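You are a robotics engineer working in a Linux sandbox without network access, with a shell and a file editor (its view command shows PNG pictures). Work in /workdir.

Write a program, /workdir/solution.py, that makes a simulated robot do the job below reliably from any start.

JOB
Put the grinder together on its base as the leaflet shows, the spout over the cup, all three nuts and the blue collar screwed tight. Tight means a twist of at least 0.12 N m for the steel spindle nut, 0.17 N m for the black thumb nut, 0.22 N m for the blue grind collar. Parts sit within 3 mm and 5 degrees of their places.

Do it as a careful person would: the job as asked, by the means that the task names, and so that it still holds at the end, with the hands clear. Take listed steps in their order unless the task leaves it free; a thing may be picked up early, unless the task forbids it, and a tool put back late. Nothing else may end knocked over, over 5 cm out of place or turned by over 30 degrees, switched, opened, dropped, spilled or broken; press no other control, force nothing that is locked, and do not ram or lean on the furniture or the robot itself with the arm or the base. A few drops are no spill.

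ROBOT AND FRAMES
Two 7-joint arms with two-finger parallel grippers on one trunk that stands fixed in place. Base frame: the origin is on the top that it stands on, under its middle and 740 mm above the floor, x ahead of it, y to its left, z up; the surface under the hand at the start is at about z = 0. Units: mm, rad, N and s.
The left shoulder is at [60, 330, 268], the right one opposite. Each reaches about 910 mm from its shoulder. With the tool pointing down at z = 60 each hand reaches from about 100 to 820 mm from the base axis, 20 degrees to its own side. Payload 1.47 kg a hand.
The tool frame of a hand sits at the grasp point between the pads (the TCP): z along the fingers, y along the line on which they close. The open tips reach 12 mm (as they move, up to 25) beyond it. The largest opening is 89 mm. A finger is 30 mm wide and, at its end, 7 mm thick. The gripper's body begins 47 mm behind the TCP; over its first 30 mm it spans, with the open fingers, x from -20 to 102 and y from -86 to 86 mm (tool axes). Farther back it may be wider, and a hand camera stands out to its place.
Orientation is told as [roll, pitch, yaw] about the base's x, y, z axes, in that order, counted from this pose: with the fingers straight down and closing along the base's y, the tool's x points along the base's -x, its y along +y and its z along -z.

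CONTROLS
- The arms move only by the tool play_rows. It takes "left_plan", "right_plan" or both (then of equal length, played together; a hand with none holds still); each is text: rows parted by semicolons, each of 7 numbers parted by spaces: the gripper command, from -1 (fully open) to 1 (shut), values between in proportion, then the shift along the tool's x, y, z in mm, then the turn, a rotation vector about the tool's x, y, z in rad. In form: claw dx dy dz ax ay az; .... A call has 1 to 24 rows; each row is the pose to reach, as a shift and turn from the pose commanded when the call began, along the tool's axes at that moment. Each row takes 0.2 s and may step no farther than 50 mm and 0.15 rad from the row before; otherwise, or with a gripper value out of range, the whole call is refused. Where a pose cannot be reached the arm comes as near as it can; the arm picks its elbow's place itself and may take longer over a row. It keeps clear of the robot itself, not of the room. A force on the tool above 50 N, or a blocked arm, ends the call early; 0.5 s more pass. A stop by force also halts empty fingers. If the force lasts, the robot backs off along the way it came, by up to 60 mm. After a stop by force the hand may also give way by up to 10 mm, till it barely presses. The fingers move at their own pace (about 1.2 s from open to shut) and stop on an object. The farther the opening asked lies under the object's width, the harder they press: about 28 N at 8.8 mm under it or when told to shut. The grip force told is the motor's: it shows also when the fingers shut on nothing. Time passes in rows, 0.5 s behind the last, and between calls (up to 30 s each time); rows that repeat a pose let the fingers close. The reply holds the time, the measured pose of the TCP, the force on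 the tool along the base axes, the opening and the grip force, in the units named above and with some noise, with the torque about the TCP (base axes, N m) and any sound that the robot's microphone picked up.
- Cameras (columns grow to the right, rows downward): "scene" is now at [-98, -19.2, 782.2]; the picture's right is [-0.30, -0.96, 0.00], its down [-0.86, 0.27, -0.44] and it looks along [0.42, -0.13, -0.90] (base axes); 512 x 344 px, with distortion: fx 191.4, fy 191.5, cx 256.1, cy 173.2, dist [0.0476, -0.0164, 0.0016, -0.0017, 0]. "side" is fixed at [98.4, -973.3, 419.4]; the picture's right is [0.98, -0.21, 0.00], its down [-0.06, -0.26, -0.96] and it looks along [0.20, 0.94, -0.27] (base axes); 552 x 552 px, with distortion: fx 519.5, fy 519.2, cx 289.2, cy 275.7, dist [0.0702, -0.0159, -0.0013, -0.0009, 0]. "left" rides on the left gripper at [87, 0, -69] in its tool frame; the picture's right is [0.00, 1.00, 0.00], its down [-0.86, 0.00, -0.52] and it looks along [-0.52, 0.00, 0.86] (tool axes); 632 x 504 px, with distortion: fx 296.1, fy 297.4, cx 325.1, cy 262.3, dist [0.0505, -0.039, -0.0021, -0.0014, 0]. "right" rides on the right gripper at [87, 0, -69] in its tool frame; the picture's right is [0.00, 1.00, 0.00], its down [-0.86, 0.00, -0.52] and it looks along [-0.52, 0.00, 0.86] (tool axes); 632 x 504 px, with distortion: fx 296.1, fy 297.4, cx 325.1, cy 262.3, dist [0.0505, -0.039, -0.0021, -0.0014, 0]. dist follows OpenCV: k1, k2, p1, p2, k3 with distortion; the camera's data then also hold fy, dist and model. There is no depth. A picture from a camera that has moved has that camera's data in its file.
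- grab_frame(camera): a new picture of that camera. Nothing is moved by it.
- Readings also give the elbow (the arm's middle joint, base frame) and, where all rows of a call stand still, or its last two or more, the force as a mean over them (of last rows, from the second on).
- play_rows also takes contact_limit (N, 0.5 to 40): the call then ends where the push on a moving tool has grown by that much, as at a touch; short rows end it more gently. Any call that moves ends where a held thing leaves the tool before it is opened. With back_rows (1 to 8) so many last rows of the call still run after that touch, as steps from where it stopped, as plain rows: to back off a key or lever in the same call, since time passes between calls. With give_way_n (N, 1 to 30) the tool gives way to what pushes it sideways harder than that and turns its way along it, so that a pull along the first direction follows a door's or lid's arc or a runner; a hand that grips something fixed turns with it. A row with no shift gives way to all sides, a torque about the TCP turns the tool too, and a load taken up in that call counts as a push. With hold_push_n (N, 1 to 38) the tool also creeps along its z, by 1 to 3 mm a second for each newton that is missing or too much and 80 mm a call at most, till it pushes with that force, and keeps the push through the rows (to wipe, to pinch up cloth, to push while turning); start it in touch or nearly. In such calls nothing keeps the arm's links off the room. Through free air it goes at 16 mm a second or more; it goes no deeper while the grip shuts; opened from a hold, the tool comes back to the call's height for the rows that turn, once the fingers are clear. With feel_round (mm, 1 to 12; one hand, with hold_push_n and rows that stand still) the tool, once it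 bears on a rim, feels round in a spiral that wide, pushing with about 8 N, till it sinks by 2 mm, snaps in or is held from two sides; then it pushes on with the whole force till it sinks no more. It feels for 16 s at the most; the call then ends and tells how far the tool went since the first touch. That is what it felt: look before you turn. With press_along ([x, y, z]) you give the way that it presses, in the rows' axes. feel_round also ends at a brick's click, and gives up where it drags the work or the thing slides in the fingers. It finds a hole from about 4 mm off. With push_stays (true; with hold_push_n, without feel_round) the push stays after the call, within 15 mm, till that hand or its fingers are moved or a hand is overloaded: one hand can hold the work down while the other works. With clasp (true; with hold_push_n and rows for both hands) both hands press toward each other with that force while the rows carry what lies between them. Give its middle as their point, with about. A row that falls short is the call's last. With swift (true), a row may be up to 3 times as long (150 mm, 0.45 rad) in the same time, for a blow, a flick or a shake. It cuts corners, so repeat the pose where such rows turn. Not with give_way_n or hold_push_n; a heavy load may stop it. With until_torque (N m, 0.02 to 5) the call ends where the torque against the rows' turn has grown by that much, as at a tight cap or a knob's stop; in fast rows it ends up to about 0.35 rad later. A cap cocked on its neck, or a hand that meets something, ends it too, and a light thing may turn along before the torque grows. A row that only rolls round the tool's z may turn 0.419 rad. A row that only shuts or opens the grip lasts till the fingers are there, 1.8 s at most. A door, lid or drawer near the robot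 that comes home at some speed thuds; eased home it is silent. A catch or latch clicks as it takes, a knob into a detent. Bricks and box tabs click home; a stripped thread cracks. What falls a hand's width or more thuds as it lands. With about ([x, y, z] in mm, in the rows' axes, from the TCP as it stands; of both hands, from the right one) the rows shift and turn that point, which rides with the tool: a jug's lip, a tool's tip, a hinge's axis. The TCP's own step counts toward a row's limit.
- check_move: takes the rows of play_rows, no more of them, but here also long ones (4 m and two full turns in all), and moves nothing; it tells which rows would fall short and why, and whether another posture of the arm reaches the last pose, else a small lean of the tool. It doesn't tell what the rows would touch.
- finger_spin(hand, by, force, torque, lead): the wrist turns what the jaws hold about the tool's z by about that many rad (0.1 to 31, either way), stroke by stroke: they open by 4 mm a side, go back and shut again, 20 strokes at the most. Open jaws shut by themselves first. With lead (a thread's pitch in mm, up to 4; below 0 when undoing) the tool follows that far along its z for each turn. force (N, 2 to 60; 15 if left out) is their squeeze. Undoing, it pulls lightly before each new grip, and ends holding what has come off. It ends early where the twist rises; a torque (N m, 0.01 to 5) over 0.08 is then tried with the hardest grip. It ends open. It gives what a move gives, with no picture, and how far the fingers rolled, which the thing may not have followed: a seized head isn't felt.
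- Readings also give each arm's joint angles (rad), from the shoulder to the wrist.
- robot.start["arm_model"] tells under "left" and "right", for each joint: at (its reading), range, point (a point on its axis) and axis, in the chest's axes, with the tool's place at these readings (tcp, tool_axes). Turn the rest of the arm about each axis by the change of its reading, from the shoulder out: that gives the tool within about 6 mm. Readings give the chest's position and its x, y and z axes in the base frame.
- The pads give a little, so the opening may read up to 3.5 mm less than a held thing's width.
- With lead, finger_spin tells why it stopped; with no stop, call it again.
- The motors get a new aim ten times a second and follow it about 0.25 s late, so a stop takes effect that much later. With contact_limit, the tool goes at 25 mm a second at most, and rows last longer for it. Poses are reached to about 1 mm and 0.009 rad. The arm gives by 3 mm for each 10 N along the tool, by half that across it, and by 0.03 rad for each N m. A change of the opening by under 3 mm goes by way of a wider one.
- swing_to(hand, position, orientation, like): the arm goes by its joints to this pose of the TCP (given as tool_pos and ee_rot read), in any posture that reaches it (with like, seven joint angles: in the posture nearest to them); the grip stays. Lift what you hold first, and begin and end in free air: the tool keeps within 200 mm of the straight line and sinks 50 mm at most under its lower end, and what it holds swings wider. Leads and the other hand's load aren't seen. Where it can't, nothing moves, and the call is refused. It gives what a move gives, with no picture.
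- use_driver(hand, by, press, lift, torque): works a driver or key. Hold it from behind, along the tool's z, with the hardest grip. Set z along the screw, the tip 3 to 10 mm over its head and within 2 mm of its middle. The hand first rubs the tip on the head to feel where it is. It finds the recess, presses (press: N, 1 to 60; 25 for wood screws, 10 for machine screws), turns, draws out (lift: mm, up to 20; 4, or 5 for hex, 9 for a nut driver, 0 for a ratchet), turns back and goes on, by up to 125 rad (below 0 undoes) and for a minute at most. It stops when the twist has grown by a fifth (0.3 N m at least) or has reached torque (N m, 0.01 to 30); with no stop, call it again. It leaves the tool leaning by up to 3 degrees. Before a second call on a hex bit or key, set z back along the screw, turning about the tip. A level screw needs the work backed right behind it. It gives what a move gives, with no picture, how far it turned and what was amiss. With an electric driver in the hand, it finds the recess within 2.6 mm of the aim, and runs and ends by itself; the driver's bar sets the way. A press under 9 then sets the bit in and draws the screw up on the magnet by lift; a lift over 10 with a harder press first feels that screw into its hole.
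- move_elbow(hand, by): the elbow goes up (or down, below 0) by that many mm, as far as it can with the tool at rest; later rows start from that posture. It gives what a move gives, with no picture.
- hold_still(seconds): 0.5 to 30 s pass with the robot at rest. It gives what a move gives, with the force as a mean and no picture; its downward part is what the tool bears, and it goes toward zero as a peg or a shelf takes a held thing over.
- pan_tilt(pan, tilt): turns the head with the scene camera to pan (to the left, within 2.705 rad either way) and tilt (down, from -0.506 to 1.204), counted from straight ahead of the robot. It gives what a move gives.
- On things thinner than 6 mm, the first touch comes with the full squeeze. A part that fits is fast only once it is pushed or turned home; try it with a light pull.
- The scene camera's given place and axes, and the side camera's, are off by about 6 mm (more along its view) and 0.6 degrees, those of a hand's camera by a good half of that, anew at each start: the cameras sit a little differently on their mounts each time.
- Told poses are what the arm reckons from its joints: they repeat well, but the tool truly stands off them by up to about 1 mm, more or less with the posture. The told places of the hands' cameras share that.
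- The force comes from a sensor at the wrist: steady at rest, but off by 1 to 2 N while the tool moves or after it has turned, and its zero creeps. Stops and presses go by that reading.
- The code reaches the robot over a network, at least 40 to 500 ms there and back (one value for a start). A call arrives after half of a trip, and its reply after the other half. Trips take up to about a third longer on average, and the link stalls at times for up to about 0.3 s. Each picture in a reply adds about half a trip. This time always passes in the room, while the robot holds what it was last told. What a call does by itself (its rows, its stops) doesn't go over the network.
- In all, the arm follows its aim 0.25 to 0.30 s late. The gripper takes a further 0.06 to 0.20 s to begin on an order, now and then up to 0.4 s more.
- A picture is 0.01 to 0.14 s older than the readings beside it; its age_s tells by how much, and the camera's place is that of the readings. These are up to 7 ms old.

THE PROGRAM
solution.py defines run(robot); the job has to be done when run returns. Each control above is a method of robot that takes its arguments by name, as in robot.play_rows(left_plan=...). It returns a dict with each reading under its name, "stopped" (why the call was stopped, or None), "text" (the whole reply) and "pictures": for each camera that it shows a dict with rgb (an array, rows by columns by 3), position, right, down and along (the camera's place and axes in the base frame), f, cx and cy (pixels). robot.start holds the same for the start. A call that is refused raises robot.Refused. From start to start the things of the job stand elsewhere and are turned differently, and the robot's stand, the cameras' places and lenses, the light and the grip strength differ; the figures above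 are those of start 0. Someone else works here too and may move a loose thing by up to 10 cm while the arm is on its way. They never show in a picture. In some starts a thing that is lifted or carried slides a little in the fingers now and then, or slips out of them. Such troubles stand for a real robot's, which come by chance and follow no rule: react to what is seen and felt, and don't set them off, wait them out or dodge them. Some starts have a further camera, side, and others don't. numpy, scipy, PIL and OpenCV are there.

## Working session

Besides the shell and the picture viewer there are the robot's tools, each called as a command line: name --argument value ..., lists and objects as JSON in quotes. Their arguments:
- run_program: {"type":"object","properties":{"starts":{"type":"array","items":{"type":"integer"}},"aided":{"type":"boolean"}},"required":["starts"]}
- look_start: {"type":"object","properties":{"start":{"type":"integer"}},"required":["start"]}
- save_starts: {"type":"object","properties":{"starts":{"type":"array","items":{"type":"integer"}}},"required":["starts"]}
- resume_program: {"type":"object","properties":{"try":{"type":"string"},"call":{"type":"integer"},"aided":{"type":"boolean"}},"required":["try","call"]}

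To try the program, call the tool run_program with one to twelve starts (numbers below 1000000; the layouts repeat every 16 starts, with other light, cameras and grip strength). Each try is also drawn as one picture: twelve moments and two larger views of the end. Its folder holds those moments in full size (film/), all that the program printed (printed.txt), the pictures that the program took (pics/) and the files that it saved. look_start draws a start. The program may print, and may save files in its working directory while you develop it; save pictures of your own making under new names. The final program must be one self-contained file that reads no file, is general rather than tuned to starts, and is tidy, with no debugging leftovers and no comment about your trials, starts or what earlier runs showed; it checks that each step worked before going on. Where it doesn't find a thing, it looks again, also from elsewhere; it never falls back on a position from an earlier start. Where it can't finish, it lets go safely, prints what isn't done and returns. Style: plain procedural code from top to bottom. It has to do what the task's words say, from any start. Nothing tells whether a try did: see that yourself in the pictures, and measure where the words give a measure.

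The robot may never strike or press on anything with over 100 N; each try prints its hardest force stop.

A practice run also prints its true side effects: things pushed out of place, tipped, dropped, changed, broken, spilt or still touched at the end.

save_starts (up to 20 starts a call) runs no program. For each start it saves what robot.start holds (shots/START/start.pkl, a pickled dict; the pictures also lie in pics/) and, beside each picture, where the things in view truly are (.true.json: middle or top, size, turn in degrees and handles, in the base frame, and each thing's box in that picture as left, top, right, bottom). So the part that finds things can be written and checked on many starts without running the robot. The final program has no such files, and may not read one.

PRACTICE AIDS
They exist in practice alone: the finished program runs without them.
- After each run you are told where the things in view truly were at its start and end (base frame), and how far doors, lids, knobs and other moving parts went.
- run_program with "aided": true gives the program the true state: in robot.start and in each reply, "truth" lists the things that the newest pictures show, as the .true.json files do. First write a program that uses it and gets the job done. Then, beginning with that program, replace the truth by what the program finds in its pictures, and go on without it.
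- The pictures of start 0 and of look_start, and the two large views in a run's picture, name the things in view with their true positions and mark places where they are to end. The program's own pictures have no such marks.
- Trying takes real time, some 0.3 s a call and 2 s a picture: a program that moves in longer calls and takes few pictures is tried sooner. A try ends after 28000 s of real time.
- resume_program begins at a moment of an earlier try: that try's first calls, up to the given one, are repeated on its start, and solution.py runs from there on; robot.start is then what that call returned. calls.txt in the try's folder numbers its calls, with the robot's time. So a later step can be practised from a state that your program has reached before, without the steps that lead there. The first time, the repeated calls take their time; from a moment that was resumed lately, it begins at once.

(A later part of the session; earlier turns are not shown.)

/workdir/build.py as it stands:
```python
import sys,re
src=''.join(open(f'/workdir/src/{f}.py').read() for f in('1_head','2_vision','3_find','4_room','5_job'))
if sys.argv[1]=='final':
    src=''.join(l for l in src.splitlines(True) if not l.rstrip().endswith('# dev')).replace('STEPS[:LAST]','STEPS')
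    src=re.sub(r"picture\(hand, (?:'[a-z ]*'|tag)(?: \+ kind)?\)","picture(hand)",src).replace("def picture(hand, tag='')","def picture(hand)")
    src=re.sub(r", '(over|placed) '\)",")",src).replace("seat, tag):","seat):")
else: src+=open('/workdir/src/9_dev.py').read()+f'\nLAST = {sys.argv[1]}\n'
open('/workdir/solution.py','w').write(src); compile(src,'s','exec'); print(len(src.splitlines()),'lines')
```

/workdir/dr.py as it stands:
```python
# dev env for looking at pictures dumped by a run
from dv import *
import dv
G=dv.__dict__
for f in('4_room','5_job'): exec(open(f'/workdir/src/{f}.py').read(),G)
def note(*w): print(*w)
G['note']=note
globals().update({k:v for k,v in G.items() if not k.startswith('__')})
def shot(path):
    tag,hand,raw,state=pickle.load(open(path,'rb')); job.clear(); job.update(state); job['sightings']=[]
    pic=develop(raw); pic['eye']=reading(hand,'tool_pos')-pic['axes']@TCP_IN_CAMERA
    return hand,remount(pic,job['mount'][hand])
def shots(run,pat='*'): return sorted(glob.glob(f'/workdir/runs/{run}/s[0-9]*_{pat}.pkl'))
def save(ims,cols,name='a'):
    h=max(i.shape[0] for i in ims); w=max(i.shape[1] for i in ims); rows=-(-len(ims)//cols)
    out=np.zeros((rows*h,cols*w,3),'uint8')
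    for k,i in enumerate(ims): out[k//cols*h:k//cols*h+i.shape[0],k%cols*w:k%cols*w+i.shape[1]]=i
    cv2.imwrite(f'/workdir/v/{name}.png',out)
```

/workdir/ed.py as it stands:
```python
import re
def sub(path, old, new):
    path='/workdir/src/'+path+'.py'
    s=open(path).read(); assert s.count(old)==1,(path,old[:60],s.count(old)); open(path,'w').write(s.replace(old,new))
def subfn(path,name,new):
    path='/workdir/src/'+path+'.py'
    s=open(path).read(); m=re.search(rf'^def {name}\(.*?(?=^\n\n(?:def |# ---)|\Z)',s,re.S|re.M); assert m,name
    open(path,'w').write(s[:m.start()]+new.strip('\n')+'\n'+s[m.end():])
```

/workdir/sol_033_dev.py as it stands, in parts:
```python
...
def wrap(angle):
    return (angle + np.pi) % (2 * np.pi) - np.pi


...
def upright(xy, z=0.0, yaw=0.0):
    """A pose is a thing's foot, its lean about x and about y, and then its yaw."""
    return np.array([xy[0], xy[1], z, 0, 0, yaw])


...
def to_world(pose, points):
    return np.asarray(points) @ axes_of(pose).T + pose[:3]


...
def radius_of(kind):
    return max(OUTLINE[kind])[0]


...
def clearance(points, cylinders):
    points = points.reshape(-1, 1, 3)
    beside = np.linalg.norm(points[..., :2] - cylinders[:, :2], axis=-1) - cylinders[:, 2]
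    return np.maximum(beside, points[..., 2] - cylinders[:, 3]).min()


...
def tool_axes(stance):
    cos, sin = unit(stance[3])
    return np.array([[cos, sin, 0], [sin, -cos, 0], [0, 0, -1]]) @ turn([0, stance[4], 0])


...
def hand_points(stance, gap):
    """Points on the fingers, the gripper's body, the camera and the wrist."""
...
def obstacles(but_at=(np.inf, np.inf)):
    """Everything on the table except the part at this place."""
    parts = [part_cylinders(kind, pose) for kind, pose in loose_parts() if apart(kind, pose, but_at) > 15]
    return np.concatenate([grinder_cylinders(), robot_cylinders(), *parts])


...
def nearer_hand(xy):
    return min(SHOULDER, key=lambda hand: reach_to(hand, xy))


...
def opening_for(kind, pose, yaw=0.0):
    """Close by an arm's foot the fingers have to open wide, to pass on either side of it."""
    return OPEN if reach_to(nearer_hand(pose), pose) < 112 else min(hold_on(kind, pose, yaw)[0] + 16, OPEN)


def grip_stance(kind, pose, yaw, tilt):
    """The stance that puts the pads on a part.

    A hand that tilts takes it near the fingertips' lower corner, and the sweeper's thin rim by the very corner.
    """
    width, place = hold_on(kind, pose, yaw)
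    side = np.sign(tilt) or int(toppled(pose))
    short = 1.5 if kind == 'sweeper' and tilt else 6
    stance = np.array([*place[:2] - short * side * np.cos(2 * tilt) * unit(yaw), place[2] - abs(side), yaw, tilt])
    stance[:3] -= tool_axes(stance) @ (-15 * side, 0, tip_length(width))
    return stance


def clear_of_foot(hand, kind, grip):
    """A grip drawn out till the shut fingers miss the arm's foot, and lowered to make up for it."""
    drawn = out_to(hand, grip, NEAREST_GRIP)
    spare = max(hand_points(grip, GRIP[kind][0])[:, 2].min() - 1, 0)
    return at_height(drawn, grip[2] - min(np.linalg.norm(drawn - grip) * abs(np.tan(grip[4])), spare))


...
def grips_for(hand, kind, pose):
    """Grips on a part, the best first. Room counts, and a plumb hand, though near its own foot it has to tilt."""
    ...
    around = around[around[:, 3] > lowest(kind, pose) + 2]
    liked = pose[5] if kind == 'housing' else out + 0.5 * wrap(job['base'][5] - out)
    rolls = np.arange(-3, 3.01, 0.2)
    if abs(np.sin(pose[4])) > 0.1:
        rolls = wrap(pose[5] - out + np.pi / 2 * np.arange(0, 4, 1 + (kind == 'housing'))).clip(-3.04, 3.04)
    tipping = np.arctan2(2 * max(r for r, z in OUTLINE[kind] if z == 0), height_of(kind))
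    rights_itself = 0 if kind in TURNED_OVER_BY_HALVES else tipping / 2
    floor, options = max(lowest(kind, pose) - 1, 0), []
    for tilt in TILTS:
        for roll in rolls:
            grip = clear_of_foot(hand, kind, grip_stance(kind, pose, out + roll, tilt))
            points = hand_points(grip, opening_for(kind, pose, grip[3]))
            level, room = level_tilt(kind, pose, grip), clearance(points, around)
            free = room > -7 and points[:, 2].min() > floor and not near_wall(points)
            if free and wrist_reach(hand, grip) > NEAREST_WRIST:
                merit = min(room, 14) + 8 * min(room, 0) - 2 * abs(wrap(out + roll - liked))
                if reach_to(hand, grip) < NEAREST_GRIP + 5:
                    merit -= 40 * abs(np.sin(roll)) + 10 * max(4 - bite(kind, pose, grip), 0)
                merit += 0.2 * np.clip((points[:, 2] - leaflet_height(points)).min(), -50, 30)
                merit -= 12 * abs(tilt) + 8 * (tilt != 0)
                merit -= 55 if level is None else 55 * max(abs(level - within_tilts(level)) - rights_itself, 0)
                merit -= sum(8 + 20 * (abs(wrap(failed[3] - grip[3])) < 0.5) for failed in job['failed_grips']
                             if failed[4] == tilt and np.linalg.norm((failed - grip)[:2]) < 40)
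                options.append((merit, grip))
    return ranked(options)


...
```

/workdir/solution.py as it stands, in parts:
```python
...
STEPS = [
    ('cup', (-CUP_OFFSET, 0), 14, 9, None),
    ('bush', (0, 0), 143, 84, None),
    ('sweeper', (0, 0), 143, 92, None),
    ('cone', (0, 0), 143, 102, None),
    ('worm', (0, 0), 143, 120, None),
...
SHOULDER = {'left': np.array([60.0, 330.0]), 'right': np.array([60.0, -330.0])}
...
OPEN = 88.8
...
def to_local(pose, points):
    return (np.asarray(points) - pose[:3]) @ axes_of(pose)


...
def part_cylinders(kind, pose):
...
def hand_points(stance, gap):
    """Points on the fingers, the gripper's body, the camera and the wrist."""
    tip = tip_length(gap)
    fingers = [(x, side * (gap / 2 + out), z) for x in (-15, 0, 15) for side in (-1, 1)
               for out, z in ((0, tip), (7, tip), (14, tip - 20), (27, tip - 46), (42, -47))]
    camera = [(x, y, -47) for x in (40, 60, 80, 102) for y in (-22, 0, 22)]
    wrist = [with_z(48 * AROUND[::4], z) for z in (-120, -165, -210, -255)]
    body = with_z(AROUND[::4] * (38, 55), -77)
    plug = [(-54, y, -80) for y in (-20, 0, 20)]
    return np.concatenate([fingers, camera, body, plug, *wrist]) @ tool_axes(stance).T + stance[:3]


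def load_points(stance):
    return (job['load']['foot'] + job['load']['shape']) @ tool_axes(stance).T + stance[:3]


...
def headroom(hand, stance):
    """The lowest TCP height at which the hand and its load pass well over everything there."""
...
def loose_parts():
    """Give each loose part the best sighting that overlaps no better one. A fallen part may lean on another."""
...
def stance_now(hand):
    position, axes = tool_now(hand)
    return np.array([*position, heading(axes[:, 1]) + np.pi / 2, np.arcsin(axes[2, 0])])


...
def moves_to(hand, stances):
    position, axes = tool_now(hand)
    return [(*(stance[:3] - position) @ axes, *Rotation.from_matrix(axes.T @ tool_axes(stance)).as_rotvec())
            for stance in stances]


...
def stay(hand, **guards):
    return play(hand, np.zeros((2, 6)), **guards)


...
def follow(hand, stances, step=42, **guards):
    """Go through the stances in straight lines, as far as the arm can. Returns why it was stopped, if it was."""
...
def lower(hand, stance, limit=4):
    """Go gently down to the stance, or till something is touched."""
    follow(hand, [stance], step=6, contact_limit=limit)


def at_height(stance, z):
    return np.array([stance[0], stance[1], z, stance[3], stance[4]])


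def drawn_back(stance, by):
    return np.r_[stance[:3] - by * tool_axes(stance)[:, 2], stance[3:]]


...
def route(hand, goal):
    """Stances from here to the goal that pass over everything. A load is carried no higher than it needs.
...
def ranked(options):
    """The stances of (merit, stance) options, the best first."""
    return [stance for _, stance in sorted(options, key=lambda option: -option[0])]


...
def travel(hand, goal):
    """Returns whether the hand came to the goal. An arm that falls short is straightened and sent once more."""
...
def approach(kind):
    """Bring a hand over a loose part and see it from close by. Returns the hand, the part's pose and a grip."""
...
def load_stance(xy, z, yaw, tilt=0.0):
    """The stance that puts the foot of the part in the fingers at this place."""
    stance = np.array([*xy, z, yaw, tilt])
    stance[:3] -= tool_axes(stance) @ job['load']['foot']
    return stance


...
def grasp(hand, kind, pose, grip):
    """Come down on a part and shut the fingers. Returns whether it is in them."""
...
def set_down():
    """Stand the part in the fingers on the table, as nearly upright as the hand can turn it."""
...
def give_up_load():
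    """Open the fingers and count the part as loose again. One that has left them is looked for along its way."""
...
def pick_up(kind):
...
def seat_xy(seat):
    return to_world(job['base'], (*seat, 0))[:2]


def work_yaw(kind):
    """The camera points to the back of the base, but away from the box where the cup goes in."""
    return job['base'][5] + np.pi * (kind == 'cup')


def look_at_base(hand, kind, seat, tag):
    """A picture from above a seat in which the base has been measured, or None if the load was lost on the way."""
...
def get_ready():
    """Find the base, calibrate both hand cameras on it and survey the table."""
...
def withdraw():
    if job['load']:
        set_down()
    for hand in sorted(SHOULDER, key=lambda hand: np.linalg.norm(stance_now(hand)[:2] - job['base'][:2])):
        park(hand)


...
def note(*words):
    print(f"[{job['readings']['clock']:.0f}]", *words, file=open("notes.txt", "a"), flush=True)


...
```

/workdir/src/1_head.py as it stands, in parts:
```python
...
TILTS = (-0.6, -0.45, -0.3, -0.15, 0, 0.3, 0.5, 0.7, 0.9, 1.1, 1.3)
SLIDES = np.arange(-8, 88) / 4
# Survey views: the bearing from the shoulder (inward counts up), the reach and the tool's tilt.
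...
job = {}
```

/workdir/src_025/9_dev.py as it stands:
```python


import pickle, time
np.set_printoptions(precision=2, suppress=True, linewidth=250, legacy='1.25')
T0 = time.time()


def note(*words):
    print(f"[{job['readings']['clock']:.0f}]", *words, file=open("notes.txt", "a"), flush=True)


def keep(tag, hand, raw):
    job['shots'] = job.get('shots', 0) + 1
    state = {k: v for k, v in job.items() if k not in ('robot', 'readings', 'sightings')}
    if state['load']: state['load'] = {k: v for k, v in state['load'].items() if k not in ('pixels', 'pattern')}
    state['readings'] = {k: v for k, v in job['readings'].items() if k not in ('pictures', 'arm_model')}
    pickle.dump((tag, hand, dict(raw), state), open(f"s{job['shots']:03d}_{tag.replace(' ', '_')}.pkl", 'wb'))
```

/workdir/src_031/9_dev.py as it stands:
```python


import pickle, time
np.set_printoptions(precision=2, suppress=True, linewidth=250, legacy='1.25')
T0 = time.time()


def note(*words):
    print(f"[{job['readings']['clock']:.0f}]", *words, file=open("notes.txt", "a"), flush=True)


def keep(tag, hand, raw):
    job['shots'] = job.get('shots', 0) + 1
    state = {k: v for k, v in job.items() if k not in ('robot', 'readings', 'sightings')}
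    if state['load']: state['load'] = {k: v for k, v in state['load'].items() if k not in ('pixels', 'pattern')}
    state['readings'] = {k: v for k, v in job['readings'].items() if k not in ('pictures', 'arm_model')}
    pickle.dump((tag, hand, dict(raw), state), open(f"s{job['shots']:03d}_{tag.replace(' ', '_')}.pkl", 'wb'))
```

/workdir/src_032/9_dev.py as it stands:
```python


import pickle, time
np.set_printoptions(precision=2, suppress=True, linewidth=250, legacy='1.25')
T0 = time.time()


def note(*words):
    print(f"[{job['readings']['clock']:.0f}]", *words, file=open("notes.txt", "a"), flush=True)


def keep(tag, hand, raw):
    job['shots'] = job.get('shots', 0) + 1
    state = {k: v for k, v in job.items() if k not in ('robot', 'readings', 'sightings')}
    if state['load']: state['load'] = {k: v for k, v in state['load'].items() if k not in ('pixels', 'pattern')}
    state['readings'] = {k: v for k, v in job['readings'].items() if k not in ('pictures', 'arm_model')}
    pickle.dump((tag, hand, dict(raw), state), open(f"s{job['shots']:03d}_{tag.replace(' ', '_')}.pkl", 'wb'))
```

```bash
cd /workdir && cat > e32.py <<'E'
from ed import *
sub('5_job','''def grip_stance(kind, pose, yaw, tilt):
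    """The stance that puts the pads on a part.

    A hand that tilts takes it near the fingertips' lower corner, and the sweeper's thin rim by the very corner.
    """''','''def grip_stance(kind, pose, yaw, tilt, inset):
    """The stance that puts the pads on a part.

    A hand that tilts takes it so far in from the fingertips' lower corner, and the sweeper's thin rim by the corner.
    """''')
sub('5_job','''    short = 1.5 if kind == 'sweeper' and tilt else 6
    stance = np.array([*place[:2] - short * side''','''    inset = 1.5 if kind == 'sweeper' and tilt else inset
    stance = np.array([*place[:2] - inset * side''')
sub('5_job','''    for tilt in TILTS:
        for roll in rolls:
            grip = clear_of_foot(hand, kind, grip_stance(kind, pose, out + roll, tilt))''','''    for tilt, inset in [(tilt, 6) for tilt in TILTS] + [GRIP_BY_THE_BOX]:
        for roll in rolls:
            grip = clear_of_foot(hand, kind, grip_stance(kind, pose, out + roll, tilt, inset))''')
sub('5_job','''merit -= 12 * abs(tilt) + 8 * (tilt != 0)''','''merit -= 12 * abs(tilt) + 8 * (tilt != 0) + inset / 2''')
sub('1_head','''SLIDES =''','''# Tilt and inset for a small part that touches the box: the fingers' far edge takes it.
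GRIP_BY_THE_BOX = (-0.15, 24)
SLIDES =''')
E
python3 e32.py && grep -n "grip_stance" src/*.py && python3 build.py 15 && cat > t_e.py <<'E'
from dr import *
hand,pic=shot(shots('033_start69','close_spindle_nut')[-1])
job['failed_grips']=[]
for kind in ('spindle nut','bush','worm','thumb nut','cone','sweeper','seal','guard'):
  for loc in ((49.5+radius_of(kind)+.3,-60),(49.5+radius_of(kind)+.3,10),(10,-84.6-radius_of(kind)-.3),(-49.5-radius_of(kind)-.3,-65)):
    pose=upright(to_world(job['base'],(*loc,0))[:2]); h=nearer_hand(pose)
    g=grips_for(h,kind,pose)
    if not g: print(kind,loc,'none'); continue
    g=g[0]; print(kind,np.round(loc),'tilt',g[4],'yaw-base',round(wrap(g[3]-job['base'][5]),2),'part in tool',((pose[:3]-g[:3])@tool_axes(g)).round(1),'room',round(clearance(hand_points(g,opening_for(kind,pose,g[3])),obstacles(pose[:2])),1))
E
python3 t_e.py
```

```text
src/5_job.py:225:def grip_stance(kind, pose, yaw, tilt, inset):
src/5_job.py:280:            grip = clear_of_foot(hand, kind, grip_stance(kind, pose, out + roll, tilt, inset))
1755 lines
spindle nut [ 60. -60.] tilt -0.15 yaw-base 0.05 part in tool [-7.2 -0.  31.4] room 1.2
spindle nut [60. 10.] tilt -0.15 yaw-base 0.0 part in tool [-7.2  0.  31.4] room 2.4
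spindle nut [ 10. -95.] tilt -0.15 yaw-base -1.58 part in tool [-7.2  0.  31.4] room 2.9
spindle nut [-60. -65.] tilt 0.3 yaw-base -2.86 part in tool [-11.2   0.   29.3] room -2.0
bush [ 60. -60.] tilt -0.15 yaw-base 0.05 part in tool [-7.5  0.  29.4] room 1.0
bush [60. 10.] tilt -0.15 yaw-base 0.0 part in tool [-7.5  0.  29.4] room 2.3
bush [ 10. -95.] tilt -0.15 yaw-base -1.58 part in tool [-7.5 -0.  29.4] room 2.8
bush [-60. -65.] tilt 0.3 yaw-base -2.86 part in tool [-10.6   0.   27.4] room -1.5
worm [ 60. -60.] tilt -0.15 yaw-base 0.05 part in tool [-7.4  0.  29.9] room 1.0
worm [60. 10.] tilt -0.15 yaw-base 0.0 part in tool [-7.4  0.  29.9] room 2.2
worm [ 10. -95.] tilt -0.15 yaw-base -1.58 part in tool [-7.4  0.  29.9] room 2.7
worm [-60. -65.] tilt 0.3 yaw-base -2.86 part in tool [-10.7  -0.   27.9] room -2.0
thumb nut [ 62. -60.] tilt -0.15 yaw-base 0.05 part in tool [-6.6 -0.  35.3] room 3.1
thumb nut [62. 10.] tilt -0.15 yaw-base -0.0 part in tool [-6.6  0.  35.3] room 4.1
thumb nut [ 10. -97.] tilt -0.15 yaw-base -1.58 part in tool [-6.6 -0.  35.3] room 4.0
thumb nut [-62. -65.] tilt 0.0 yaw-base 0.23 part in tool [ 0.  -0.  32.9] room -4.0
cone [ 65. -60.] tilt 0.3 yaw-base -0.15 part in tool [-10.4  -0.   26.6] room 1.7
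cone [65. 10.] tilt 0.0 yaw-base -0.01 part in tool [-0.  -0.  26.1] room -1.1
cone [  10. -100.] tilt -0.15 yaw-base -1.59 part in tool [-7.6 -0.  28.5] room 7.2
cone [-65. -65.] tilt 0.0 yaw-base -1.57 part in tool [-0.  -0.  26.1] room -5.7
sweeper [ 73. -60.] tilt 0.0 yaw-base -0.16 part in tool [ 0.  0. 24.] room 7.9
sweeper [73. 10.] tilt 0.0 yaw-base -0.02 part in tool [ 0.  0. 24.] room 2.0
sweeper [  10. -108.] tilt 0.0 yaw-base -1.61 part in tool [ 0. -0. 24.] room 5.6
sweeper [-73. -65.] tilt 0.3 yaw-base -2.35 part in tool [-13.8  -0.   23.4] room -2.1
seal [ 74. -60.] tilt 0.0 yaw-base -0.16 part in tool [ 0.  -0.  32.3] room 9.8
seal [74. 10.] tilt 0.0 yaw-base -0.02 part in tool [ 0.   0.  32.3] room 6.4
seal [  10. -109.] tilt 0.0 yaw-base -1.62 part in tool [ 0.   0.  32.3] room 6.5
seal [-74. -65.] tilt -0.15 yaw-base -2.35 part in tool [-6.4  0.  34.6] room 0.1
guard [ 75. -60.] tilt 0.0 yaw-base 0.04 part in tool [ 0.  0. 42.] room 7.3
guard [75. 10.] tilt 0.0 yaw-base -0.02 part in tool [-0. -0. 42.] room 6.8
guard [  10. -110.] tilt 0.0 yaw-base -1.62 part in tool [-0. -0. 42.] room 7.5
guard [-75. -65.] tilt 0.3 yaw-base 3.05 part in tool [-15.   -0.   41.7] room 2.1
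```

```bash
cd /workdir && cat > e33.py <<'E'
from ed import *
sub('4_room',"camera = [(x, y, -47) for x in (40, 60, 80, 102) for y in (-22, 0, 22)]","palm = [(x, y, -47) for x in (-20, 40, 60, 80, 102) for y in (-22, 0, 22)]")
sub('4_room',"[fingers, camera, body, plug, *wrist]","[fingers, palm, body, plug, *wrist]")
E
python3 e33.py && python3 build.py 15 && python3 t_e.py | awk '{print $1,$2,$3,$4,$5,$6,$7,$8,$NF}' | grep -v "^seal\|^guard" && cat > x_box.py <<'E'

_command = command
def command(control, **arguments):
    reply = _command(control, **arguments)
    if 'truth' in reply and control == 'grab_frame': job['truth'] = reply['truth']
    return reply

NAME = {'cup':'copper grounds cup','bush':'brass bush','sweeper':'white sweeper wheel','cone':'cone burr','worm':'green feed worm','spindle nut':'steel spindle nut','housing':'burr housing','thumb nut':'black thumb nut','ring':'grey ring burr','collar':'blue grind collar','seal':'red throat seal','hopper':'clear bean hopper','guard':'yellow finger guard','lid':'black hopper lid'}

def drop_on_way(hand, goal, rng):
    corners = np.array([stance_now(hand), *route(hand, goal)])
    corners[:, 3] = np.unwrap(corners[:, 3])
    path = []
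    for start, end in zip(corners, corners[1:]):
        rows = max(np.linalg.norm((end - start)[:3]) / 42, np.linalg.norm((end - start)[3:]) / 0.13)
        path += list(np.linspace(start, end, int(rows) + 2)[1:])
    k = int(rng.integers(min(3, len(path) - 1), min(len(path), 19)))
    moves = moves_to(hand, (path + 4 * path[-1:])[:k + 5])
    claw = 1 - 2 * min(job['load']['width'] + 14, OPEN) / OPEN
    text = '; '.join(' '.join(f'{v:.4f}' for v in (1 if i < k else claw, *m)) for i, m in enumerate(moves))
    job['opening'][hand] = job['load']['width'] + 14
    stopped = command('play_rows', **{hand + '_plan': text})['stopped']
    return k, len(path), load_points(path[k]).mean(0), stopped


def truth_of(kind):
    return [(np.round(t['centre']), t['tilt'], np.round(to_local(job['base'], t['centre'])[:2])) for t in job['truth'] if t['name'].startswith(NAME[kind])]


_keep = keep
def keep(tag, hand, raw):
    _keep(tag, hand, raw)
    if tag == 'survey' and job.get('dropped'): note('   view', stance_now(hand), truth_of(job['dropped']))
    if job.get('dropped'):
        job['budget'] -= 1
        if job['budget'] < 0:
            job['dropped'] = None
            raise RuntimeError('over budget')


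def by_the_box(kind, rng):
    hand, pose, grip = approach(kind)
    assert grasp(hand, kind, pose, grip_stance(kind, pose, grip[3], *GRIP_BY_THE_BOX))
    side = 1 if hand == 'left' else -1
    places = [((49.5 + radius_of(kind) + 1, rng.uniform(-60, 60)), 0), ((rng.uniform(-30, 30), side * (85.6 + radius_of(kind))), side * np.pi / 2)]
    pic = look_at_base(hand, kind, (0, 0), 'over ')
    options = []
    for loc, yaw in places:
        stance = load_stance(seat_xy(loc), 0, job['base'][5] + yaw, -0.15)
        others = np.concatenate([part_cylinders(k, p) for k, p in loose_parts()])
        options.append((min(clearance(np.r_[hand_points(stance, 40), load_points(stance)], others), 15) + rng.random(), stance))
    stance = ranked(options)[0]
    travel(hand, at_height(stance, headroom(hand, stance)))
    lower(hand, at_height(stance, stance[2] - 1))
    note('PLACED', kind, stance_now(hand) - stance, [o[0] for o in options])
    job['opening'][hand] = 40
    stay(hand)
    follow(hand, [drawn_back(stance_now(hand), 90)])
    job['load']['taken'] = upright(stance[:2])


def run(robot):
    job.update(robot=robot, readings=robot.start, base=None, load=None, fitted=[], sightings=[], misses=[], fallen=set(),
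               loose=[step[0] for step in STEPS], opening=dict.fromkeys(SHOULDER, OPEN), mount={hand: np.zeros(6) for hand in SHOULDER})
    job['failed_grips'] = []
    get_ready()
    rng = np.random.default_rng(int(job['base'][0] * 1000))
    small = ['spindle nut', 'bush', 'worm', 'thumb nut', 'spindle nut', 'cone'][int(rng.integers(6))]
    for kind in (small, 'hopper', 'hopper'):
        job['dropped'] = None
        if job['readings']['clock'] > 620: break
        try:
            note('PART', kind)
            if kind == 'hopper':
                hand = pick_up(kind)
                goal = np.array([*seat_xy((0, 0)), 260, work_yaw(kind), 0])
                k, n, at, stopped = drop_on_way(hand, goal, rng)
                note('DROP', kind, 'row', k, 'of', n, 'at', at, to_local(job['base'], at)[:2], 'real' if stopped else '')
            else:
                by_the_box(kind, rng)
                note('DROP', kind)
                job['load']['width'] = 10
            job['dropped'], job['budget'] = kind, 40
            t0 = job['readings']['clock']
            give_up_load()
            first = truth_of(kind)
            pick_up(kind)
            note('RECOVERED', kind, first, round(job['readings']['clock'] - t0))
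            print('recovered', kind, [(f[1], f[2].tolist()) for f in first], round(job['readings']['clock'] - t0))
            job['dropped'] = None
            set_down()
        except (RuntimeError, AssertionError, robot.Refused) as e:
            note('FAILED', kind, e); print('FAILED', kind, e)
            job['dropped'] = None
            if job['load']: set_down()
            job['fallen'].discard(kind)
            if kind == 'hopper': break
    withdraw()
E
cat x_box.py >> solution.py && python3 -c "compile(open('solution.py').read(),'s','exec')"
```

```text
1755 lines
spindle nut [ 60. -60.] tilt -0.15 yaw-base 1.2
spindle nut [60. 10.] tilt -0.15 yaw-base 0.0 2.4
spindle nut [ 10. -95.] tilt -0.15 yaw-base 2.9
spindle nut [-60. -65.] tilt -0.15 yaw-base -2.86 -2.4
bush [ 60. -60.] tilt -0.15 yaw-base 0.05 1.0
bush [60. 10.] tilt -0.15 yaw-base 0.0 part 2.3
bush [ 10. -95.] tilt -0.15 yaw-base -1.58 2.8
bush [-60. -65.] tilt -0.15 yaw-base -2.86 part -1.8
worm [ 60. -60.] tilt -0.15 yaw-base 0.05 1.0
worm [60. 10.] tilt -0.15 yaw-base 0.0 part 2.2
worm [ 10. -95.] tilt -0.15 yaw-base -1.58 2.7
worm [-60. -65.] tilt -0.15 yaw-base -2.86 part -2.3
thumb nut [ 62. -60.] tilt -0.15 yaw-base 3.1
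thumb nut [62. 10.] tilt -0.15 yaw-base -0.0 4.1
thumb nut [ 10. -97.] tilt -0.15 yaw-base 4.0
thumb nut [-62. -65.] tilt 0.0 yaw-base 0.23 -4.0
cone [ 65. -60.] tilt -0.15 yaw-base 0.05 6.7
cone [65. 10.] tilt -0.15 yaw-base -0.01 part 7.7
cone [ 10. -100.] tilt -0.15 yaw-base -1.59 7.2
cone [-65. -65.] tilt 0.0 yaw-base -1.57 part -5.7
sweeper [ 73. -60.] tilt 0.0 yaw-base 0.04 1.1
sweeper [73. 10.] tilt 0.0 yaw-base -0.02 part 2.0
sweeper [ 10. -108.] tilt 0.0 yaw-base -1.61 3.4
sweeper [-73. -65.] tilt 0.3 yaw-base -2.35 part -6.0
```

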